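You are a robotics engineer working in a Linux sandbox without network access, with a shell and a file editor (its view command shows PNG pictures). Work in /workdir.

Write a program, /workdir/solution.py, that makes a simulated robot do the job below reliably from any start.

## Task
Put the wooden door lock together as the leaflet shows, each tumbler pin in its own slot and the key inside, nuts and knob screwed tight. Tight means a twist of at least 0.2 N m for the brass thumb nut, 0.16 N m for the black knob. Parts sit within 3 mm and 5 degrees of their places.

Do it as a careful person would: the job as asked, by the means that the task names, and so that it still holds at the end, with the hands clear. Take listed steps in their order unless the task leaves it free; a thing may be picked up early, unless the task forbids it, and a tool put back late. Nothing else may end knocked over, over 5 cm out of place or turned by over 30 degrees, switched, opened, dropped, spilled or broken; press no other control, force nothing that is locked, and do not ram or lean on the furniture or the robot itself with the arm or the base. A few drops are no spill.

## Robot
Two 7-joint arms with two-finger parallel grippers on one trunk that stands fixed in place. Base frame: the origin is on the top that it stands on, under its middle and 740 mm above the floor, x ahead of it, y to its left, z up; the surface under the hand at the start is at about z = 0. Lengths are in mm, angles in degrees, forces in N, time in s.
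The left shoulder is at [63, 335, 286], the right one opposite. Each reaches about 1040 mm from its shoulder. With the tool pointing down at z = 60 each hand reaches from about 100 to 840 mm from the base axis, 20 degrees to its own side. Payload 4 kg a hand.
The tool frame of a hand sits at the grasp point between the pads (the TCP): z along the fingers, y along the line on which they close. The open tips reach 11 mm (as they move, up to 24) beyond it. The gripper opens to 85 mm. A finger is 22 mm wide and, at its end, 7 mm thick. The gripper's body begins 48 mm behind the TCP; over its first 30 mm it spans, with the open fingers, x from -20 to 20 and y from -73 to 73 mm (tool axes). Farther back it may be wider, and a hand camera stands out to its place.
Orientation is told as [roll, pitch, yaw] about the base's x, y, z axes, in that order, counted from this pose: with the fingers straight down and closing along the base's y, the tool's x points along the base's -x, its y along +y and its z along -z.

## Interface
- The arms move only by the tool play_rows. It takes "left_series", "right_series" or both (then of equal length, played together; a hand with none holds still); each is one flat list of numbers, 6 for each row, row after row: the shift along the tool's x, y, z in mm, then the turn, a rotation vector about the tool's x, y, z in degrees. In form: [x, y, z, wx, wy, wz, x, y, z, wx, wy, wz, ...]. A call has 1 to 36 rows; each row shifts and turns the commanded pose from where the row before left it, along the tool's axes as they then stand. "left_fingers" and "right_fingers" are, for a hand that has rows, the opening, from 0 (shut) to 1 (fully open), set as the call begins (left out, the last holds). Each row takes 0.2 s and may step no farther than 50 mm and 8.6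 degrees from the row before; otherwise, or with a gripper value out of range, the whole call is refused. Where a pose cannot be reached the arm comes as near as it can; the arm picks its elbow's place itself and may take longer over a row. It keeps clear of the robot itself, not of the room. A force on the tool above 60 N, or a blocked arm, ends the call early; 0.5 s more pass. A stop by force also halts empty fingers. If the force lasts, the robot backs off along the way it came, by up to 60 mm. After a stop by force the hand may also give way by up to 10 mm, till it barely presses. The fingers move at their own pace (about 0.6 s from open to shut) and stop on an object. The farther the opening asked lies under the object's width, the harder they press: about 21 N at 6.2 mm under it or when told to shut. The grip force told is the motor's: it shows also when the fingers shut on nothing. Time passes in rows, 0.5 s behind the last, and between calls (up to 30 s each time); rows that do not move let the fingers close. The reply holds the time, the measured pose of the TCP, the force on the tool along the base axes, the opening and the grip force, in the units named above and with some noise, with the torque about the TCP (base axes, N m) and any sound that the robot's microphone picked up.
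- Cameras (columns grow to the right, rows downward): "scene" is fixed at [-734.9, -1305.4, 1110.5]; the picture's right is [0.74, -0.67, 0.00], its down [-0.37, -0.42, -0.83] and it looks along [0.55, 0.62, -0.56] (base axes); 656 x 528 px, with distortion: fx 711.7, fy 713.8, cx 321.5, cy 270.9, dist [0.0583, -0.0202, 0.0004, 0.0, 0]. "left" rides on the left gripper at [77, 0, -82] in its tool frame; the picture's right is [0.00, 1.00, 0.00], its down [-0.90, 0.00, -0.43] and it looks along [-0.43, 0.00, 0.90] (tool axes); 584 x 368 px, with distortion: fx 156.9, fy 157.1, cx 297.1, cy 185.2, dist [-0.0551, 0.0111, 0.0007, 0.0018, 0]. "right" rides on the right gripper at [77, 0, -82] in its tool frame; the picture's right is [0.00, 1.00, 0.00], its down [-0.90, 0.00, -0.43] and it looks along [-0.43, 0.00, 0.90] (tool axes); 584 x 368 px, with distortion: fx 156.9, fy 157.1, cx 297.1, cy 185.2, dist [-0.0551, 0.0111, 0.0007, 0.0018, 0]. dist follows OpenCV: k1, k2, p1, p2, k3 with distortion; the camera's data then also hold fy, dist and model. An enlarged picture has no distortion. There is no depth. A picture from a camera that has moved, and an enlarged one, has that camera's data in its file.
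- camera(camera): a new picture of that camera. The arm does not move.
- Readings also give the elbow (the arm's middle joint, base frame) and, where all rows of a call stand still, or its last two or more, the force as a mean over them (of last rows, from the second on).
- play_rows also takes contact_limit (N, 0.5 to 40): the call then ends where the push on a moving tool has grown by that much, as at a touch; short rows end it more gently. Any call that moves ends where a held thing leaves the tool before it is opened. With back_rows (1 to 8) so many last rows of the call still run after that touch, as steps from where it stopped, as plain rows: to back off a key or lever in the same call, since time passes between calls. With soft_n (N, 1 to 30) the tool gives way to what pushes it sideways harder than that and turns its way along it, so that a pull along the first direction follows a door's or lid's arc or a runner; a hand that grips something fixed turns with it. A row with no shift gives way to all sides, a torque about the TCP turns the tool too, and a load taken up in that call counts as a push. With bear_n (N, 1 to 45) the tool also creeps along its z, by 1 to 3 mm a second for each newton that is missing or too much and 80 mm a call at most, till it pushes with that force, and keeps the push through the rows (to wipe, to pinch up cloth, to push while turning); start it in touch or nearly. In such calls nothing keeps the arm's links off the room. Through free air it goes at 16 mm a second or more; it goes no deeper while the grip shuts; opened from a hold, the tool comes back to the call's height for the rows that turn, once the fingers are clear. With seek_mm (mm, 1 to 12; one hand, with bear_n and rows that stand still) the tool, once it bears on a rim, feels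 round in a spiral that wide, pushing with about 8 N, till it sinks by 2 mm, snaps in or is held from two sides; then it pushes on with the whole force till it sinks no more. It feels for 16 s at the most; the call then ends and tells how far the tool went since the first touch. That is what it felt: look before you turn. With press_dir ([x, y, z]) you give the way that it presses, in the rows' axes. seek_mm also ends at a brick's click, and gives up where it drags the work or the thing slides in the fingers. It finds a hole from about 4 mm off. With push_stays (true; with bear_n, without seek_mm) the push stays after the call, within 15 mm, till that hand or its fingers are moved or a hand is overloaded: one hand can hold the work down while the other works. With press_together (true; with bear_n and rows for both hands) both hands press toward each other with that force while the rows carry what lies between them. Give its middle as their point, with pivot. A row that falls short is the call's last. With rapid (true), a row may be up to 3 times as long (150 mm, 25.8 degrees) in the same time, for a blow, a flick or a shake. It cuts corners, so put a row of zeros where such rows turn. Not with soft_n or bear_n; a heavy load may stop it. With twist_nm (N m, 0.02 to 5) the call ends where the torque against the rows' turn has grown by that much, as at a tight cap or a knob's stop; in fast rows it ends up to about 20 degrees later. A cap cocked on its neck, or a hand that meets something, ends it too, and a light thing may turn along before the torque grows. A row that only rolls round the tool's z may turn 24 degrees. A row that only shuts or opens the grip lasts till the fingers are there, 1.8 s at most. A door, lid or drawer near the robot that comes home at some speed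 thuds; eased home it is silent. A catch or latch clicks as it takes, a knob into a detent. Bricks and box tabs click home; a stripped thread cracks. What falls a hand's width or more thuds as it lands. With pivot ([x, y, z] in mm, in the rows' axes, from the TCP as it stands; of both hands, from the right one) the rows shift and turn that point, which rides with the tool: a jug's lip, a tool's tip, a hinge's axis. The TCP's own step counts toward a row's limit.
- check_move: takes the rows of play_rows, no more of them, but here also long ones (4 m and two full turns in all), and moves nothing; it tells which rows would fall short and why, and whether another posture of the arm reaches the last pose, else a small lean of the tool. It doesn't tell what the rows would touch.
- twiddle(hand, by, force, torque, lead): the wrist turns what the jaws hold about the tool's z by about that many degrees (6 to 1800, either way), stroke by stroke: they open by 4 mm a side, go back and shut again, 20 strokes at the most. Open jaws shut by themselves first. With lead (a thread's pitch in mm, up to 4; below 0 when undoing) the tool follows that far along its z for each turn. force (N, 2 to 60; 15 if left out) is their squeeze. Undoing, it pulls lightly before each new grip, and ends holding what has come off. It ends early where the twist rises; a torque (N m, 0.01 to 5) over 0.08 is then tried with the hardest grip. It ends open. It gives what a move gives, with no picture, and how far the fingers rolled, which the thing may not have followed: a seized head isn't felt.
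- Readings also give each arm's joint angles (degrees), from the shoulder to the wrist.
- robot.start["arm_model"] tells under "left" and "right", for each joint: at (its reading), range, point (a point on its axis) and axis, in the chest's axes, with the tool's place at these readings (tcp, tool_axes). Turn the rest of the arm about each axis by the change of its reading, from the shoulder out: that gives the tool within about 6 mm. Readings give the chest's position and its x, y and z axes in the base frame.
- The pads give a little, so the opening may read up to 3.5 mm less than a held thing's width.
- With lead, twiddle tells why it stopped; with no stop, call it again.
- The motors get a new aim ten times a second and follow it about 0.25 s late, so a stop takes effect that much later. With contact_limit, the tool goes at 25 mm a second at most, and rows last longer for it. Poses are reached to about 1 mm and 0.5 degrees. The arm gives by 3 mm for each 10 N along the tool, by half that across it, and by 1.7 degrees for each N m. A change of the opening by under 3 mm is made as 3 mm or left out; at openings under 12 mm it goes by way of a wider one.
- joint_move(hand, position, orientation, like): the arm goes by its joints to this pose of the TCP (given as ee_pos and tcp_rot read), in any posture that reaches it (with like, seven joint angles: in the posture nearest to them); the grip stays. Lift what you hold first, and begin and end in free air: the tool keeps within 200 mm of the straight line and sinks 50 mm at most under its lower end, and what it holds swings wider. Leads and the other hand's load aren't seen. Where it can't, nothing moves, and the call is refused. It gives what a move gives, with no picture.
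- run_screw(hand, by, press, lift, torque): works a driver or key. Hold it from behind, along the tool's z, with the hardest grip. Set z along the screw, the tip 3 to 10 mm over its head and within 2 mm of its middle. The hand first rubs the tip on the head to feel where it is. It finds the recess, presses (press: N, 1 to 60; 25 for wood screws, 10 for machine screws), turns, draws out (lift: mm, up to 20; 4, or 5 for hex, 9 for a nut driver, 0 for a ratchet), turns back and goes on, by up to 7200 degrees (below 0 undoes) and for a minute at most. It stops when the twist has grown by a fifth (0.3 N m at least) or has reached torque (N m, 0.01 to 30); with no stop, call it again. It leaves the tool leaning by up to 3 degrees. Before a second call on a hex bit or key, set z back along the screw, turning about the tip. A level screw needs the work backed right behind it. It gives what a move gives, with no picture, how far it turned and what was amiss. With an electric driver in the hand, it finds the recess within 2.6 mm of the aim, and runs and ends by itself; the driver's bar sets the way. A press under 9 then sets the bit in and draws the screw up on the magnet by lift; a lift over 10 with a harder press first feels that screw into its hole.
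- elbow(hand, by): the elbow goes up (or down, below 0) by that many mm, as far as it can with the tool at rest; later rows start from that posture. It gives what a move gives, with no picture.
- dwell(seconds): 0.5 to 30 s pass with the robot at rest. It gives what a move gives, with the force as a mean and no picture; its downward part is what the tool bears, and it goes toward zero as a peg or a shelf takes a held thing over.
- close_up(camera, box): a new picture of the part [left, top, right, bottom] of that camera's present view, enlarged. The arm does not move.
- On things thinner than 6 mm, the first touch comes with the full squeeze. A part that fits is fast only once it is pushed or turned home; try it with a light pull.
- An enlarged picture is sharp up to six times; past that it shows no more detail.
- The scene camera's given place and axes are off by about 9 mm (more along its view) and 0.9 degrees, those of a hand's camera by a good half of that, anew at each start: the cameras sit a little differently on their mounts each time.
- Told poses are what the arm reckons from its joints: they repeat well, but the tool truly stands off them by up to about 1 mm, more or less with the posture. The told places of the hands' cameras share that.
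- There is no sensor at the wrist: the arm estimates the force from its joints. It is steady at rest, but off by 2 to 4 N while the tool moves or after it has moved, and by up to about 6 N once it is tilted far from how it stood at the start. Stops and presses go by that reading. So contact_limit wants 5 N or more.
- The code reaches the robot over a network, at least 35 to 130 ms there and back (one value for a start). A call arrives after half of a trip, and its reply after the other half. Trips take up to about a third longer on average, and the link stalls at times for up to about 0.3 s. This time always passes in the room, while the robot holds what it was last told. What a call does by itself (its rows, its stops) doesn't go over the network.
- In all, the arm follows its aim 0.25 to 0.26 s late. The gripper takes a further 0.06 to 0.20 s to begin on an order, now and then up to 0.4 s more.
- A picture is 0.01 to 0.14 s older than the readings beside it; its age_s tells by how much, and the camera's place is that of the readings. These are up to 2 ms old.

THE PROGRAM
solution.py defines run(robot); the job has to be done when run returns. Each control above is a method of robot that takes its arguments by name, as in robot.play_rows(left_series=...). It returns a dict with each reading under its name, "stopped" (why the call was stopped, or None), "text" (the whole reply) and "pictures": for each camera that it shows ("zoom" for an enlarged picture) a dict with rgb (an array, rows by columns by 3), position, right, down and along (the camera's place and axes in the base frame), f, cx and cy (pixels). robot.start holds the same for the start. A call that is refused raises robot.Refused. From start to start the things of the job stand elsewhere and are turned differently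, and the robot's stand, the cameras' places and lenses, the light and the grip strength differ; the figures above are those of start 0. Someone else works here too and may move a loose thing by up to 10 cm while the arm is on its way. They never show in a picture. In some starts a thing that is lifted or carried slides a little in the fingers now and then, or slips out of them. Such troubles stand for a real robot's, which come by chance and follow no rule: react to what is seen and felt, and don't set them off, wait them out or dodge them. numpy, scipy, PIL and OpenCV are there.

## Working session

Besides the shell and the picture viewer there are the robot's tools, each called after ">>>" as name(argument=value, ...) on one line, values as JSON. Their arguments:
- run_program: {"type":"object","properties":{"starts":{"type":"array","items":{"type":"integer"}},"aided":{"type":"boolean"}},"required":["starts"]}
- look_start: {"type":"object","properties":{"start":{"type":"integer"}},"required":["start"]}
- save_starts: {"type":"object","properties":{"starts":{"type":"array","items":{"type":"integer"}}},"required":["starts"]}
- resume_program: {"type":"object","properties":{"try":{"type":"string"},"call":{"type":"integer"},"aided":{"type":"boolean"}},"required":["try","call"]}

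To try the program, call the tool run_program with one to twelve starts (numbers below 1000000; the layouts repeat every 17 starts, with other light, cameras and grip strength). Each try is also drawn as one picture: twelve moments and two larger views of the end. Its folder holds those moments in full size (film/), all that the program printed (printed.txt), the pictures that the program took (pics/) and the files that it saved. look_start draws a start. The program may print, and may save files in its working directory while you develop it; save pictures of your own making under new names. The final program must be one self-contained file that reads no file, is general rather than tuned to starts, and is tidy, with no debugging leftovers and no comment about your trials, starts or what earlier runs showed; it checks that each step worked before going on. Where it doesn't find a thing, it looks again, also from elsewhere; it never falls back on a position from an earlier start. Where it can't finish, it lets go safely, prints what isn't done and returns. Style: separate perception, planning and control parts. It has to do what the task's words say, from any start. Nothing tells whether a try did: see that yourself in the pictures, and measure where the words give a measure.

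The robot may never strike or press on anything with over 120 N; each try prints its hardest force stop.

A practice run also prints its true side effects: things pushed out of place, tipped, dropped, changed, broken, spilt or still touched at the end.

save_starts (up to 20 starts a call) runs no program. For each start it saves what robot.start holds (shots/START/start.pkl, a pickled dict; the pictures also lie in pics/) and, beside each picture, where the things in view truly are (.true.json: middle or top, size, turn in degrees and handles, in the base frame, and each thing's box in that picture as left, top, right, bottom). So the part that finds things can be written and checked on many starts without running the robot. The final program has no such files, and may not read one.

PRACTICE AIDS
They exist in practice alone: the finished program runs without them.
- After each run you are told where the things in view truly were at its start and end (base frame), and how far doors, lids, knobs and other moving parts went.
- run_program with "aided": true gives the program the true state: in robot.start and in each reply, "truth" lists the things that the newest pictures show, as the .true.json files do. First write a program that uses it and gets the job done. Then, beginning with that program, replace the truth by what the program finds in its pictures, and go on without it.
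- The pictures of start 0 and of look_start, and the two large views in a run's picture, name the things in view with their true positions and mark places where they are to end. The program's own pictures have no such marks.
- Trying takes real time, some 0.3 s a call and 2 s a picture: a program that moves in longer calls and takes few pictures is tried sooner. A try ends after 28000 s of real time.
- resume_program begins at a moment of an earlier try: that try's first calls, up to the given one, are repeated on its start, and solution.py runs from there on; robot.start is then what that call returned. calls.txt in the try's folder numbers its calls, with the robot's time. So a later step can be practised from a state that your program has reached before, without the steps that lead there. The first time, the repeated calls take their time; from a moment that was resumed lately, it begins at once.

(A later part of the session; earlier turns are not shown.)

```bash
cd /workdir; ls; ls dev runs; cat dev/base.py; cat dev/kin.py
```

```text
dev
pics
runs
shots
solution.py
start0
tmp1.py
dev:
__pycache__
base.py
kin.py
m_lock.py
m_parts.py
meas.py
mont.py
t.py
tri.py

runs:
002_start1
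003_start1
004_start0
005_start0
006_start0
007_start1
008_start0
009_start0
import numpy as np, pickle, time
from scipy.spatial.transform import Rotation as Rot
R0=np.diag([-1.,1,-1])
def rpy2R(r): return Rot.from_euler('xyz',r,degrees=True).as_matrix()@R0
def R2rpy(R): return Rot.from_matrix(R@R0).as_euler('xyz',degrees=True)
class Dev:
    def __init__(s,robot):
        s.r=robot; s.last=dict(robot.start); s.n=0
    def call(s,name,**k):
        t=time.time()
        r=getattr(s.r,name)(**k)
        s.dt=time.time()-t
        s.last.update({a:b for a,b in r.items() if a!='pictures'})
        return r
    def pose(s,h): return np.array(s.last[h+'_ee_pos'],float),rpy2R(s.last[h+'_tcp_rot'])
    def rows(s,p0,Ra,p,R,step=45,turn=8):
        rv=Rot.from_matrix(Ra.T@R).as_rotvec(degrees=True)
        n=int(max(1,np.ceil(np.linalg.norm(p-p0)/step),np.ceil(np.linalg.norm(rv)/turn)))
        out=[];Rc=Ra
        for i in range(n):
            out.append(list(Rc.T@(p-p0)/n)+list(rv/n))
            Rc=Rc@Rot.from_rotvec(rv/n,degrees=True).as_matrix()
        return out
    def move(s,h,p,rpy,step=45,turn=8,still=2,**k):
        p0,Ra=s.pose(h)
        R=rpy2R(rpy) if np.ndim(rpy)==1 else rpy
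        rows=s.rows(p0,Ra,np.array(p,float),R,step,turn)+[[0]*6]*still
        while rows:
            r=s.call('play_rows',**{h+'_series':[float(v) for row in rows[:36] for v in row]},**k)
            rows=rows[36:]
            if r['stopped']: print('STOP',r['stopped']);break
        return r
    def save(s,name,pic,h):
        d=dict(pic); d['hand']=h
        if h!='scene': d['tcp']=s.pose(h); d['joints']=s.last[h+'_joint angles']; d['width']=s.last[h+'_grip_width']
        d['truth']=s.last.get('truth')
        pickle.dump(d,open(name+'.pkl','wb'))
        return d
    def pic(s,h,name):
        r=s.call('camera',camera=h); return s.save(name,r['pictures'][h],h)
    def zoom(s,h,box,name):
        r=s.call('close_up',camera=h,box=[int(round(b)) for b in box]); return s.save(name,r['pictures']['zoom'],h)
    def zoom_at(s,h,P,z,name):
        p,R=s.pose(h)
        c=p+R@np.array([77,0,-82.]); A=np.array([[0,1,0],[-.903,0,-.43],[-.43,0,.903]])@R.T
        v=A@(np.array(P)-c); x,y=v[:2]/v[2]; r2=x*x+y*y; k=1-.0551*r2+.0111*r2*r2
        u,w=297+157*x*k,185+157*y*k
        return s.zoom(h,[max(0,u-292/z),max(0,w-184/z),min(584,u+292/z),min(368,w+184/z)],name)
def Rz(a): return Rot.from_euler('z',a,degrees=True).as_matrix()
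def Ry(a): return Rot.from_euler('y',a,degrees=True).as_matrix()
def wrap(a): return (np.asarray(a)+180)%360-180
def ik(h,p,R,sw=0.):
    sg=1 if h=='left' else -1
    S=np.array([60,330.*sg,285.7]); W=np.array(p)-309.5*R[:,2]; d=W-S; D=np.linalg.norm(d); a,b=420.8,314.3
    if D>a+b-1 or D<245: return None
    e=d/D; up=np.array([0,0,1.])-e*e[2]; up/=np.linalg.norm(up); side=np.cross(e,up)
    x=(a*a-b*b+D*D)/(2*D); n=np.cos(np.radians(sw))*up+np.sin(np.radians(sw))*side; E=x*e+np.sqrt(a*a-x*x)*n
    u=E/a; f=(d-E)/b
    az=np.degrees(np.arctan2(u[1],u[0])); q2=np.degrees(np.arccos(u[2]))
    if u[:2]@d[:2]<0: az=wrap(az+180); q2=-q2
    M=Rz(az)@Ry(q2); g=M.T@f; q3=np.degrees(np.arctan2(g[1],g[0])); q4=np.degrees(np.arccos(g[2]))
    N=(M@Rz(q3)@Ry(q4)).T@R@np.diag([-1.,-1,1]); q5,q6,q7=Rot.from_matrix(N).as_euler('ZYZ',degrees=True)
    if abs(q5)>120: q5,q6,q7=wrap(q5+180),-q6,wrap(q7+180)
    q=np.array([-sg*az,q2,sg*q3,q4,sg*q5,q6,sg*q7],float)
    return q if (np.abs(q)<[172,124,172,144,172,115,168]).all() else None
def jm(d,h,p,R):
    for sw in (0,15,-15,30,-30,45,-45):
        q=ik(h,p,R,sw)
        if q is not None: break
    else: print('no ik',p); return None
    t0=d.last['time_s']
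    try: r=d.call('joint_move',hand=h,position=[float(v) for v in p],orientation=[float(v) for v in R2rpy(R)],like=[float(v) for v in q])
    except d.r.Refused as e: print('refused',e); return None
    print('jm',np.round(p),'sw',sw,'dq',np.round(np.array(r[h+'_joint angles'])-q,1),'dp',np.round(r[h+'_ee_pos']-np.array(p),1),'t',round(r['time_s']-t0,1),round(d.dt,1),r['stopped'])
    return r
MA=np.array([[0,1,0],[-.9028,0,-.4301],[-.4301,0,.9028]]); MC=np.array([77,0,-81.5])
def view_pose(P,yaw,hc,back,tilt=0):
    R=Rz(yaw)@R0@Ry(tilt); c=np.array([P[0],P[1],hc])+back*(Rz(yaw)@[-1,0,0])
    return c-R@MC,R
import numpy as np
from scipy.spatial.transform import Rotation as Rot
class Arm:
    def __init__(s,start,h):
        m=start['arm_model'][h]; C=np.array(start['chest axes']).T; o=np.array(start['chest position'])
        s.at=np.array(m['at']); s.lo,s.hi=np.array(m['range']).T
        s.pt=np.array(m['point'])@C.T+o; s.ax=np.array(m['axis'])@C.T; s.ax/=np.linalg.norm(s.ax,axis=1)[:,None]
        s.tcp=C@np.array(m['tcp'])+o; s.R=C@np.array(m['tool_axes']).T
    def fk(s,q):
        R=np.eye(3);t=np.zeros(3);P=[];A=[]
        for i in range(7):
            P.append(R@s.pt[i]+t);A.append(R@s.ax[i])
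            Ri=Rot.from_rotvec(s.ax[i]*(q[i]-s.at[i]),degrees=True).as_matrix()
            t=t+R@(s.pt[i]-Ri@s.pt[i]);R=R@Ri
        return R@s.tcp+t,R@s.R,np.array(P),np.array(A)
if __name__=='__main__':
    import pickle,glob
    from base import *
    np.set_printoptions(suppress=True,precision=2,linewidth=150)
    for st in (0,1):
      d=pickle.load(open(f'/workdir/shots/{st}/start.pkl','rb'))
      for h in ('left','right'):
        a=Arm(d,h); p,R,P,A=a.fk(np.zeros(7)); print(h,p,R.ravel()); print(np.c_[P,A])
    d=pickle.load(open(f'/workdir/shots/0/start.pkl','rb'));a=Arm(d,'right')
    for i in range(8):
        v=pickle.load(open(f'/workdir/runs/004_start0/v{i}_z.pkl','rb')); p,R,P,A=a.fk(v['joints']); print(p-v['tcp'][0],Rot.from_matrix(R@v['tcp'][1].T).as_rotvec(degrees=True),P[3])
```

```bash
cd /workdir; cat dev/meas.py; cat dev/m_lock.py; cat dev/m_parts.py; cat dev/mont.py; cat tmp1.py
```

```text
"""Parametric edge fit for measuring the parts (development only)."""
import sys,pickle,numpy as np,cv2
sys.path.insert(0,'/workdir/dev')
from base import *
from scipy.optimize import least_squares
def load(f): return pickle.load(open(f,'rb'))
MA=np.array([[0,1,0],[-.9028,0,-.4301],[-.4301,0,.9028]]); MC=np.array([77,0,-81.5])
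class View:
    def __init__(s,d,src='cam'):
        s.d=d; s.img=cv2.GaussianBlur(np.sqrt(d['rgb'].astype(np.float32)+10)*16,(0,0),0.7)
        s.p,s.R=d['tcp']; s.f=d['f']; s.c0=np.array([d['cx'],d['cy']])
        s.A=np.array([d['right'],d['down'],d['along']]); s.c=np.array(d['position'])
        U,_,Vt=np.linalg.svd(s.A); s.A=U@Vt
        if src=='tcp': s.A=MA@s.R.T; s.c=s.p+s.R@MC
        s.e=np.zeros(6)
    def cam(s,m,e=None):
        e=s.e if e is None else e
        return s.c+s.R@m[:3]+e[:3], Rot.from_rotvec(m[3:6]+e[3:],degrees=True).as_matrix()@s.A
    def proj(s,P,m,e=None):
        c,A=s.cam(m,e); q=(P-c)@A.T
        return s.c0+s.f*q[:,:2]/q[:,2:]
def inside(B,P): return ((P[:,None]>B[None,:,0])&(P[:,None]<B[None,:,1])).all(2).any(1)
def box_samples(B,step):
    out=[]
    for i,b in enumerate(B):
        for a in range(3):
            o=[k for k in range(3) if k!=a]; L=b[1,a]-b[0,a]; n=max(1,int((L-2)/step))
            for s0 in (0,1):
                for s1 in (0,1):
                    w=np.zeros((n,3)); w[:,a]=(1+(np.arange(n)+.5)/n*(L-2))/L; w[:,o[0]]=s0; w[:,o[1]]=s1
                    P=b[0]+w*(b[1]-b[0]); q=[]
                    for d0,d1 in ((1,1),(1,-1),(-1,-1),(-1,1)):
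                        d=np.zeros(3); d[o[0]]=.6*d0; d[o[1]]=.6*d1; q.append(inside(B,P+d))
                    k=np.sum(q,0); ok=(k==1)|(k==3)
                    for j in np.where(ok)[0]: out.append((i,a,*w[j]))
    return np.array(out)
def hidden(B,c,P):
    d=P-c; d[np.abs(d)<1e-9]=1e-9
    t0=(B[None,:,0]+.3-c)/d[:,None]; t1=(B[None,:,1]-.3-c)/d[:,None]
    a=np.minimum(t0,t1).max(2); b=np.maximum(t0,t1).min(2)
    return ((a<b)&(a<1)&(b>0)).any(1)
def hand_boxes(w):
    h=w/2
    return np.array([[[-13,h-2,-30],[13,h+12,24 if w<70 else 16]],[[-13,-h-12,-30],[13,-h+2,24 if w<70 else 16]],[[-22,-78,-100],[22,78,-18]]],float)
def search(img,uv,n,r):
    t=np.stack([-n[:,1],n[:,0]],1); s=np.arange(-r-1,r+1.01,.5)
    pr=0
    for k in (-1.5,0,1.5):
        G=(uv[:,None]+s[None,:,None]*n[:,None]+k*t[:,None]).astype(np.float32)
        pr=pr+cv2.remap(img,G[...,0],G[...,1],cv2.INTER_CUBIC,borderMode=cv2.BORDER_REPLICATE)/3
    g=np.linalg.norm(pr[:,2:]-pr[:,:-2],axis=2); s=s[1:-1]
    pk=(g[:,1:-1]>=g[:,:-2])&(g[:,1:-1]>g[:,2:])
    sc=np.where(pk,np.minimum(g[:,1:-1],30)*np.exp(-.5*(s[1:-1]/(r*.7))**2),0); j=sc.argmax(1)+1; I=np.arange(len(j))
    a,b,c=g[I,j-1],g[I,j],g[I,j+1]
    return s[j]+.5*.5*(a-c)/np.minimum(a-2*b+c,-1e-6),np.where(sc.max(1)>0,b,0)
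def T_of(p): return Rot.from_euler('z',p[2],degrees=True).as_matrix(),np.array([p[0],p[1],0])
class Obj:
    def __init__(s,fn,par,pose,views,fixed=(),step=4):
        s.fn=fn; s.par=dict(par); s.pose=np.array(pose,float); s.views=views; s.free=[k for k in par if k not in fixed]; s.step=step
    def geom(s,par):
        class N: pass
        n=N(); n.__dict__.update(par); g=s.fn(n)
        B=np.array([[[b[0],b[2],b[4]],[b[1],b[3],b[5]]] for b in g[0]],float).reshape(-1,2,3)
        return B,np.array(g[1],float).reshape(-1,6)
    def points(s,B,C,S,c):
        P=[];T=[]
        if len(S):
            i=S[:,0].astype(int); P.append(B[i,0]+S[:,2:]*(B[i,1]-B[i,0])); T.append(np.eye(3)[S[:,1].astype(int)])
        a=np.arange(20)*np.pi/10
        for x,y,r,z0,z1,kind in C:
            P.append(np.stack([x+r*np.cos(a),y+r*np.sin(a),z1+0*a],1)); T.append(np.stack([-np.sin(a),np.cos(a),0*a],1))
            if kind>0:
                P.append(np.stack([x+r*np.cos(a),y+r*np.sin(a),z0+0*a],1)); T.append(np.stack([-np.sin(a),np.cos(a),0*a],1))
                d=c[:2]-[x,y]; b=np.arctan2(d[1],d[0]); h=np.arccos(min(1,r/np.hypot(*d))); z=z0+(z1-z0)*np.linspace(.15,.85,5)
                for sg in (1,-1):
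                    P.append(np.stack([x+r*np.cos(b+sg*h)+0*z,y+r*np.sin(b+sg*h)+0*z,z],1)); T.append(np.tile([0,0,1.],(5,1)))
        return np.concatenate(P),np.concatenate(T)
def cyl_hidden(C,c,P):
    h=np.zeros(len(P),bool); d=P-c
    for x,y,r,z0,z1,kind in C:
        if kind<=0: continue
        o=c[:2]-[x,y]; a=(d[:,:2]**2).sum(1)+1e-9; b=d[:,:2]@o; D=b*b-a*(o@o-(r-.25)**2); q=np.sqrt(np.maximum(D,0))
        za,zb=(z0+.1-c[2])/d[:,2],(z1-.1-c[2])/d[:,2]
        t0=np.maximum((-b-q)/a,np.minimum(za,zb)); t1=np.minimum((-b+q)/a,np.maximum(za,zb))
        h|=(D>0)&(t0<t1)&(t0<1)
    return h
def fit(objs,m,ranges,fit_m=True,verr=(.3,.05),verbose=True,z0=None):
    views=list({id(v):v for o in objs for v in o.views}.values())
    for r in ranges:
        obs=[]
        for o in objs:
            B,C=o.geom(o.par); o.S=box_samples(B,o.step); R,t=T_of(o.pose); o.obs=[]
            for v in o.views:
                c,A=v.cam(m); cl=R.T@(c-t); P,T=o.points(B,C,o.S,cl); W=P@R.T+t
                uv=v.proj(W,m); tt=v.proj(W+.5*T@R.T,m)-uv; L=np.linalg.norm(tt,axis=1); tt/=L[:,None]+1e-9; n=np.stack([tt[:,1],-tt[:,0]],1)
                ok=(uv>5).all(1)&(uv[:,0]<v.img.shape[1]-5)&(uv[:,1]<v.img.shape[0]-5)&(L>.15)&((W-c)@A[2]>10)
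                if len(B): ok&=~hidden(B,cl,P)
                ok&=~cyl_hidden(C,cl,P)
                ok&=~hidden(hand_boxes(v.d['width']),v.R.T@(c-v.p),(W-v.p)@v.R)
                if ok.sum()<3: continue
                I=np.where(ok)[0]; d,g=search(v.img,uv[I],n[I],r); k=g>2.5
                o.obs.append((v,I[k],uv[I[k]]+d[k,None]*n[I[k]],n[I[k]],np.sqrt(np.minimum(g[k],15)/15),cl))
        x0=np.concatenate([m]+[v.e for v in views]+[np.r_[o.pose,[o.par[k] for k in o.free]] for o in objs])
        def res(x):
            mm=x[:6]; k=6+6*len(views); E={id(v):x[6+6*i:12+6*i] for i,v in enumerate(views)}; out=[]
            for o in objs:
                pose=x[k:k+3]; par=dict(o.par); par.update(zip(o.free,x[k+3:k+3+len(o.free)])); k+=3+len(o.free)
                B,C=o.geom(par); R,t=T_of(pose)
                for v,I,q,n,w,cl in o.obs:
                    P,_=o.points(B,C,o.S,cl); out.append(w*((v.proj(P[I]@R.T+t,mm,E[id(v)])-q)*n).sum(1))
            e=np.concatenate(out); sc=max(.4,r/5); res.e=e
            e=np.sign(e)*sc*np.sqrt(np.log1p((e/sc)**2))
            return np.concatenate([e,(mm-m)*(0.01 if fit_m else 1e3)]+[E[id(v)]/np.repeat(verr,3)*2 for v in views]+[(x-x0)*.05])
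        s=least_squares(res,x0,max_nfev=6,x_scale='jac'); x=s.x; res(x)
        m=x[:6]; k=6+6*len(views)
        for i,v in enumerate(views): v.e=x[6+6*i:12+6*i]
        for o in objs:
            o.pose=x[k:k+3]; o.par.update(zip(o.free,x[k+3:k+3+len(o.free)])); k+=3+len(o.free)
        if verbose: print('r',r,'n',len(res.e),'med',np.median(np.abs(res.e)).round(3),'m',m.round(2))
    return m
def draw(o,v,m,k=2):
    B,C=o.geom(o.par); S=box_samples(B,2); R,t=T_of(o.pose); c,A=v.cam(m); cl=R.T@(c-t); P,T=o.points(B,C,S,cl)
    ok=~cyl_hidden(C,cl,P)
    if len(B): ok&=~hidden(B,cl,P)
    im=cv2.resize(v.d['rgb'],None,fx=k,fy=k,interpolation=cv2.INTER_CUBIC)
    for p in v.proj(P[ok]@R.T+t,m): cv2.circle(im,tuple(np.round((p*k+(k-1)/2)*16).astype(int).tolist()),12,(0,255,255),-1,cv2.LINE_AA,4)
    return im
def show(par): print(', '.join(f'{k}={v:.2f}' for k,v in par.items()))
from meas import *
def lock(n):
    B=[(-n.pu,n.pu,-n.pv,n.pv,n.zt,n.pz),(-n.bu,n.bu,-n.bv,n.bv,n.pz,n.fz),
       (-n.iu,n.iu,-n.bv,n.c0,n.fz,n.rz),(n.iu,n.bu,-n.bv,n.c0,n.fz,n.top),(-n.bu,-n.iu,-n.bv,n.c0,n.fz,n.top),
       (n.iu2,n.bu,n.c1,n.bv,n.fz,n.top),(-n.iu3,n.iu2,n.wv,n.bv,n.fz,n.top),(-n.bu,-n.iu3,n.k1,n.bv,n.fz,n.top),
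       (-n.bu,-n.iu3,n.k0,n.k1,n.fz,n.kz),(-n.bu,-n.iu3,n.c1,n.k0,n.fz,n.top),
       (-n.iu3,n.a0,n.c2,n.wv,n.fz,n.ribz),(n.a1,n.b0,n.c2,n.wv,n.fz,n.ribz),(n.b1,n.e0,n.c2,n.wv,n.fz,n.ribz),(n.e1,n.d0,n.c2,n.wv,n.fz,n.ribz),(n.d1,n.iu2,n.c2,n.wv,n.fz,n.ribz)]
    C=[(a*n.su,b*n.sv,n.sr,n.top,n.sz,1) for a in (1,-1) for b in (1,-1)]+[(a*n.hu,b*n.hv,n.hr,0,n.pz,0) for a in (1,-1) for b in (1,-1)]
    return B,C
par=dict(zt=0,pu=150,pv=95,pz=10,bu=105,bv=75,fz=20,iu=72,iu2=72,iu3=72,c0=-46,rz=26,top=43,c1=-14,c2=-14,wv=63,k1=40,k0=-7,kz=29,ribz=28,a0=-53,a1=-37,b0=-23,b1=-7,e0=7,e1=23,d0=37,d1=53,su=88,sv=59,sr=3,sz=67,hu=136,hv=81,hr=4)
if __name__=='__main__':
    V=[View(load(f'/workdir/runs/004_start0/v{i}_z.pkl'),sys.argv[1]) for i in range(8)]
    o=Obj(lock,par,[345.5,-239.1,-90],V)
    m=fit([o],np.array([1.15,-3.25,.7,0,0,0]),[8,6,4,3,2,2])
    show(o.par); print(o.pose)
    for v in V: print(v.e.round(2))
    cv2.imwrite('/workdir/pics/m.png',np.vstack([draw(o,V[i],m) for i in (0,5)])[...,::-1])
from m_lock import *
import glob
D='/workdir/runs/005_start0/'
def vs(p): return [View(load(f)) for f in sorted(glob.glob(D+p+'_?.pkl'))]
def bar(n):
    B=[(-n.l,n.l,-n.w,n.nv,0,n.h),(-n.l,n.n0-n.nw,n.nv,n.w,0,n.h),(n.n0+90+n.nw,n.l,n.nv,n.w,0,n.h)]+[(n.n0+30*i+n.nw,n.n0+30*i+30-n.nw,n.nv,n.w,0,n.h) for i in range(3)]
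    return B,[(n.su,n.sv,n.sr,n.h,n.sz,1)]
def pin(n): return [(-n.w,n.w,-n.l,n.hv,0,n.h),(-n.w,n.w,n.hv,n.l,0,n.H)],[]
def key(n):
    return [(n.u0,n.u1,n.v0,n.v1,0,n.h),(n.hu,n.u0,n.hv0,n.hv1,0,n.h)]+[(n.t0+30*i-n.tw,n.t0+30*i+n.tw,n.v1,t,0,n.h) for i,t in enumerate((n.ta,n.tb,n.tc,n.td))],[]
def board(n): return [(-n.l,n.l,-n.w,n.w,0,n.h),(-n.hl,n.hl,-n.hw,n.hw,n.h,n.H)],[(a*n.su,b*n.sv,n.r,0,n.h,0) for a in (1,-1) for b in (1,-1)]
def nut(n): return [],[(0,0,n.r,0,n.h,1),(0,0,n.ri,0,n.h,0)]
def knob(n): return [],[(0,0,n.rn,0,n.z0,1),(0,0,n.r,n.z1,n.z2,1),(0,0,n.rt,n.z2,n.h,0)]
L=[Obj(bar,dict(l=150,w=15,nv=5,h=25,n0=-30,nw=7.7,su=135,sv=0,sr=3,sz=35),[447,275,3],vs('notched_bar_left'))]
for c,p,hv in (('red',[469,53,-162],16),('cream',[180,76,168],22),('black',[366,193,105],10),('yellow',[500,-41,-51],22)):
    L.append(Obj(pin,dict(w=7,l=38,hv=hv,h=12,H=24),p,vs(c+'_pin_left'),step=2))
L.append(Obj(key,dict(u0=-75,u1=119.5,v0=-17,v1=1,h=12,hu=-119.5,hv0=-26,hv1=10,t0=0,tw=5.5,ta=14,tb=26,tc=9,td=20),[295,-24,4],vs('toothed_key_left'),step=2))
Rr=[Obj(board,dict(l=105,w=75,h=12,hl=45,hw=10,H=29,su=88,sv=59,r=4),[216,-513,-59],vs('lock_board_right')),
   Obj(nut,dict(r=12.8,ri=3.2,h=14),[489,-383,0],vs('brass_nut_right')),
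   Obj(knob,dict(rn=9,z0=10,r=14,z1=13,z2=27,rt=10,h=32),[207,239,0],vs('black_knob_right')),
   Obj(lock,dict(par,top=49,fz=23,rz=31,ribz=31,kz=35.4,sz=72.5,pz=15,zt=0),[345.45,-239,-89.95],[View(load(f'/workdir/runs/004_start0/v{i}_z.pkl')) for i in range(8)]+[vs('lock_body_right')[1]],fixed=['zt'])]
if __name__=='__main__':
    if sys.argv[1]=='L':
        m=np.zeros(6); m=fit(L[1:5],m,[25,15,8,5]); m=fit(L,m,[12,8,5,3,2]); O=L
        ims=[draw(L[0],L[0].views[2],m,1),draw(L[5],L[5].views[2],m,1)]+[draw(o,o.views[4],m,1) for o in L[1:5]]
    else:
        m=fit(Rr,np.array([0,-2.66,-4.6,-.26,0,0]),[8,6,4,3,2]); O=Rr
        ims=[draw(o,o.views[k],m,1) for o in Rr[:3] for k in (0,3)]
    for o in O: print(o.pose.round(2)); show(o.par); print(np.array([v.e[:3] for v in o.views]).round(1).tolist())
    cv2.imwrite('/workdir/pics/m%s.png'%sys.argv[1],np.vstack([np.hstack(ims[:3]),np.hstack(ims[3:])])[...,::-1])
import sys,pickle
from PIL import Image
out,cols,scale=sys.argv[1],int(sys.argv[2]),float(sys.argv[3])
ims=[]
for f in sys.argv[4:]:
    im=Image.fromarray(pickle.load(open(f,'rb'))['rgb']) if f.endswith('pkl') else Image.open(f).convert('RGB')
    ims.append(im.resize((int(im.width*scale),int(im.height*scale)),Image.LANCZOS) if scale!=1 else im)
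w=max(i.width for i in ims);h=max(i.height for i in ims)
M=Image.new('RGB',(w*cols,h*((len(ims)+cols-1)//cols)))
for i,im in enumerate(ims): M.paste(im,((i%cols)*w,(i//cols)*h))
M.save(out)
import json,glob,pickle
for s in range(17):
    T={}
    for c in ['scene','left','right']:
        d=json.load(open(f'shots/{s}/pics/000_{c}.true.json'))
        for t in d['things']:
            T[(t['name'],tuple(t['centre']))]=t
    d=pickle.load(open(f'shots/{s}/start.pkl','rb'))
    print('START',s,d['left_ee_pos'],d['left_tcp_rot'],d['right_ee_pos'],d['right_tcp_rot'],d['chest position'])
    for k,t in T.items(): print('   ',t['name'],t['centre'],t['size'],t['yaw'],t['tilt'])
```

```bash
cd /workdir; python3 tmp1.py | head -60; cat shots/0/pics/000_scene.true.json | head -c 2500; ls runs/004_start0 runs/005_start0 pics
```

```text
START 0 [458.5, 36.1, 372.5] [0.0, 0.0, 0.0] [411.8, -355.3, 275.3] [0.1, -0.2, -0.1] [-0.0, 0.0, 285.6]
    notched sliding bar [447.0, 275.0, 18.0] [300.0, 30.0, 35.0] 3.0 0
    red tumbler pin [469.0, 53.0, 12.0] [14.0, 76.0, 24.0] -162.0 0
    cream tumbler pin [180.0, 76.0, 12.0] [14.0, 76.0, 24.0] 168.0 0
    black tumbler pin [366.0, 193.0, 12.0] [14.0, 76.0, 24.0] 105.0 0
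    yellow tumbler pin [500.0, -41.0, 12.0] [14.0, 76.0, 24.0] -51.0 0
    toothed wooden key [295.0, -24.0, 6.0] [239.0, 52.0, 12.0] 4.0 0
    lock front board [216.0, -513.0, 15.0] [210.0, 150.0, 29.0] -59.0 0
    brass thumb nut [489.0, -383.0, 7.0] [26.0, 26.0, 14.0] -28.0 0
    brass thumb nut [498.0, -466.0, 7.0] [26.0, 26.0, 14.0] -67.0 0
    brass thumb nut [498.0, -239.0, 7.0] [26.0, 26.0, 14.0] -20.0 0
    brass thumb nut [185.0, -256.0, 7.0] [26.0, 26.0, 14.0] 135.0 0
    black knob [207.0, 239.0, 16.0] [28.0, 28.0, 32.0] 56.0 0
    lock leaflet [678.0, -223.0, 133.0] [420.0, 193.0, 265.0] -89.0 0
START 1 [481.4, 252.3, 341.2] [0.0, 0.0, 0.0] [426.2, -172.1, 355.3] [0.0, 0.0, 0.1] [-0.1, -0.1, 285.7]
    notched sliding bar [162.0, 78.0, 18.0] [300.0, 30.0, 35.0] 94.0 0
    red tumbler pin [263.0, 105.0, 12.0] [14.0, 76.0, 24.0] -95.0 0
    cream tumbler pin [80.0, -24.0, 12.0] [14.0, 76.0, 24.0] -169.0 0
    black tumbler pin [444.0, 145.0, 12.0] [14.0, 76.0, 24.0] 14.0 0
    yellow tumbler pin [249.0, 154.0, 12.0] [14.0, 76.0, 24.0] -114.0 0
    toothed wooden key [359.0, 53.0, 6.0] [239.0, 52.0, 12.0] -90.0 0
    lock front board [933.0, -72.0, 15.0] [210.0, 150.0, 29.0] 115.0 0
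    brass thumb nut [676.0, 152.0, 7.0] [26.0, 26.0, 14.0] -80.0 0
    brass thumb nut [527.0, 135.0, 7.0] [26.0, 26.0, 14.0] -27.0 0
    brass thumb nut [729.0, -200.0, 7.0] [26.0, 26.0, 14.0] -138.0 0
    brass thumb nut [782.0, -106.0, 7.0] [26.0, 26.0, 14.0] 98.0 0
    black knob [72.0, 122.0, 16.0] [28.0, 28.0, 32.0] -59.0 0
    lock leaflet [481.0, 313.0, 133.0] [420.0, 193.0, 265.0] 1.0 0
START 2 [422.8, 179.9, 360.6] [0.0, 0.1, 0.0] [403.7, -220.7, 357.5] [0.0, -0.1, -0.1] [0.2, 0.0, 285.7]
    notched sliding bar [314.0, 310.0, 18.0] [300.0, 30.0, 35.0] 9.0 0
    red tumbler pin [149.0, 159.0, 12.0] [14.0, 76.0, 24.0] -31.0 0
    cream tumbler pin [620.0, 153.0, 12.0] [14.0, 76.0, 24.0] -77.0 0
    black tumbler pin [488.0, 154.0, 12.0] [14.0, 76.0, 24.0] 78.0 0
    yellow tumbler pin [490.0, 404.0, 12.0] [14.0, 76.0, 24.0] 32.0 0
    toothed wooden key [274.0, 70.0, 6.0] [239.0, 52.0, 12.0] -4.0 0
    lock front board [336.0, -428.0, 15.0] [210.0, 150.0, 29.0] -82.0 0
    brass thumb nut [470.0, 41.0, 7.0] [26.0, 26.0, 14.0] -116.0 0
    brass thumb nut [520.0, -258.0, 7.0] [26.0, 26.0, 14.0] -102.0 0
    brass thumb nut [492.0, -34.0, 7.0] [26.0, 26.0, 14.0] 32.0 0
    brass thumb nut [557.0, -438.0, 7.0] [26.0, 26.0, 14.0] 117.0 0
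    black knob [420.0, 209.0, 16.0] [28.0, 28.0, 32.0] 146.0 0
    lock leaflet [659.0, -113.0, 133.0] [420.0, 193.0, 265.0] -90.0 0
START 3 [439.7, 134.0, 320.2] [0.0, 0.0, 0.0] [433.8, -151.6, 269.9] [0.1, 0.0, 0.0] [0.1, 0.1, 285.9]
    notched sliding bar [427.0, 316.0, 18.0] [300.0, 30.0, 35.0] -1.0 0
    red tumbler pin [156.0, 236.0, 12.0] [14.0, 76.0, 24.0] 22.0 0
    cream tumbler pin [584.0, 196.0, 12.0] [14.0, 76.0, 24.0] 136.0 0
    black tumbler pin [409.0, 368.0, 12.0] [14.0, 76.0, 24.0] 102.0 0
    yellow tumbler pin [304.0, 167.0, 12.0] [14.0, 76.0, 24.0] 57.0 0
    toothed wooden key [251.0, 60.0, 6.0] [239.0, 52.0, 12.0] -2.0 0
    lock front board [388.0, -462.0, 15.0] [210.0, 150.0, 29.0] -53.0 0
    brass thumb nut [493.0, -201.0, 7.0] [26.0, 26.0, 14.0] -48.0 0
    brass thumb nut [222.0, -182.0, 7.0] [26.0, 26.0, 14.0] 26.0 0
    brass thumb nut [509.0, -145.0, 7.0] [26.0, 26.0, 14.0] 81.0 0
    brass thumb nut [559.0, -388.0, 7.0] [26.0, 26.0, 14.0] -132.0 0
    black knob [234.0, 347.0, 16.0] [28.0, 28.0, 32.0] 136.0 0
    lock leaflet [657.0, -104.0, 133.0] [420.0, 193.0, 265.0] -91.0 0
START 4 [515.7, 356.8, 300.1] [0.0, 0.0, 0.0] [449.2, -99.4, 273.9] [0.0, 0.0, 0.0] [-0.1, 0.2, 285.7]
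    notched sliding bar [166.0, 153.0, 18.0] [300.0, 30.0, 35.0] 77.0 0
    red tumbler pin [-10.0, -91.0, 12.0] [14.0, 76.0, 24.0] 52.0 0
    cream tumbler pin [-108.0, -76.0, 12.0] [14.0, 76.0, 24.0] -15.0 0
{"time_s": 0.0, "things": [{"name": "notched sliding bar", "centre": [447.0, 275.0, 18.0], "size": [300.0, 30.0, 35.0], "yaw": 3.0, "tilt": 0, "foot_top_z": [0.0, 35.0], "box": [233, 200, 311, 244]}, {"name": "red tumbler pin", "centre": [469.0, 53.0, 12.0], "size": [14.0, 76.0, 24.0], "yaw": -162.0, "tilt": 0, "foot_top_z": [0.0, 24.0]}, {"name": "cream tumbler pin", "centre": [180.0, 76.0, 12.0], "size": [14.0, 76.0, 24.0], "yaw": 168.0, "tilt": 0, "foot_top_z": [0.0, 24.0], "box": [235, 273, 252, 291]}, {"name": "black tumbler pin", "centre": [366.0, 193.0, 12.0], "size": [14.0, 76.0, 24.0], "yaw": 105.0, "tilt": 0, "foot_top_z": [0.0, 24.0], "box": [260, 234, 279, 249]}, {"name": "yellow tumbler pin", "centre": [500.0, -41.0, 12.0], "size": [14.0, 76.0, 24.0], "yaw": -51.0, "tilt": 0, "foot_top_z": [0.0, 24.0], "box": [352, 249, 359, 264]}, {"name": "toothed wooden key", "centre": [295.0, -24.0, 6.0], "size": [239.0, 52.0, 12.0], "yaw": 4.0, "tilt": 0, "foot_top_z": [0.0, 12.0], "box": [266, 289, 279, 304]}, {"name": "lock front board", "centre": [216.0, -513.0, 15.0], "size": [210.0, 150.0, 29.0], "yaw": -59.0, "tilt": 0, "foot_top_z": [0.0, 29.0], "box": [358, 351, 463, 415]}, {"name": "brass thumb nut", "centre": [489.0, -383.0, 7.0], "size": [26.0, 26.0, 14.0], "yaw": -28.0, "tilt": 0, "foot_top_z": [0.0, 14.0], "box": [440, 301, 450, 311]}, {"name": "brass thumb nut", "centre": [498.0, -466.0, 7.0], "size": [26.0, 26.0, 14.0], "yaw": -67.0, "tilt": 0, "foot_top_z": [0.0, 14.0], "box": [467, 314, 478, 324]}, {"name": "brass thumb nut", "centre": [498.0, -239.0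, 7.0], "size": [26.0, 26.0, 14.0], "yaw": -20.0, "tilt": 0, "foot_top_z": [0.0, 14.0], "box": [401, 278, 411, 287]}, {"name": "brass thumb nut", "centre": [185.0, -256.0, 7.0], "size": [26.0, 26.0, 14.0], "yaw": 135.0, "tilt": 0, "foot_top_z": [0.0, 14.0], "box": [326, 329, 331, 339]}, {"name": "black knob", "centre": [207.0, 239.0, 16.0], "size": [28.0, 28.0, 32.0], "yaw": 56.0, "tilt": 0, "foot_top_z": [0.0, 32.0], "box": [211, 246, 221, 259]}, {"name": "lock leaflet", "centre": [678.0, -223.0, 133.0], "size": [420.0, 193.0, 265.0], "yaw": -89.0, "tilt": 0, "foot_top_z": [0.0, 265.0], "box": [370, 146, 531, 302]}]}pics:
leaf4.png
m.png
mL.png
mR.png
m_left0.png
m_left1.png
m_right0.png
m_right1.png
m_scene0.png
m_scene1.png

runs/004_start0:
calls.txt
film
film.png
pics
printed.txt
solution.py
v0_full.pkl
v0_z.pkl
v1_full.pkl
v1_z.pkl
v2_full.pkl
v2_z.pkl
v3_full.pkl
v3_z.pkl
v4_full.pkl
v4_z.pkl
v5_full.pkl
v5_z.pkl
v6_full.pkl
v6_z.pkl
v7_full.pkl
v7_z.pkl

runs/005_start0:
black_knob_right_0.pkl
black_knob_right_1.pkl
black_knob_right_2.pkl
black_knob_right_3.pkl
black_pin_left_0.pkl
black_pin_left_1.pkl
black_pin_left_2.pkl
black_pin_left_3.pkl
black_pin_left_4.pkl
black_pin_left_5.pkl
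brass_nut_right_0.pkl
brass_nut_right_1.pkl
brass_nut_right_2.pkl
brass_nut_right_3.pkl
calls.txt
cream_pin_left_0.pkl
cream_pin_left_1.pkl
cream_pin_left_2.pkl
cream_pin_left_3.pkl
cream_pin_left_4.pkl
cream_pin_left_5.pkl
film
film.png
lock_board_right_0.pkl
lock_board_right_1.pkl
lock_board_right_2.pkl
lock_board_right_3.pkl
lock_board_right_4.pkl
lock_body_right_0.pkl
lock_body_right_1.pkl
lock_body_right_2.pkl
lock_body_right_3.pkl
notched_bar_left_0.pkl
notched_bar_left_1.pkl
notched_bar_left_2.pkl
notched_bar_left_3.pkl
notched_bar_left_4.pkl
notched_bar_left_5.pkl
pics
printed.txt
red_pin_left_0.pkl
red_pin_left_1.pkl
red_pin_left_2.pkl
red_pin_left_3.pkl
red_pin_left_4.pkl
red_pin_left_5.pkl
solution.py
toothed_key_left_0.pkl
toothed_key_left_1.pkl
toothed_key_left_2.pkl
toothed_key_left_3.pkl
toothed_key_left_4.pkl
yellow_pin_left_0.pkl
yellow_pin_left_1.pkl
yellow_pin_left_2.pkl
yellow_pin_left_3.pkl
yellow_pin_left_4.pkl
yellow_pin_left_5.pklTraceback (most recent call last):
  File "/workdir/tmp1.py", line 10, in <module>
    for k,t in T.items(): print('   ',t['name'],t['centre'],t['size'],t['yaw'],t['tilt'])
                          ~~~~~^^^^^^^^^^^^^^^^^^^^^^^^^^^^^^^^^^^^^^^^^^^^^^^^^^^^^^^^^^
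BrokenPipeError: [Errno 32] Broken pipe
```

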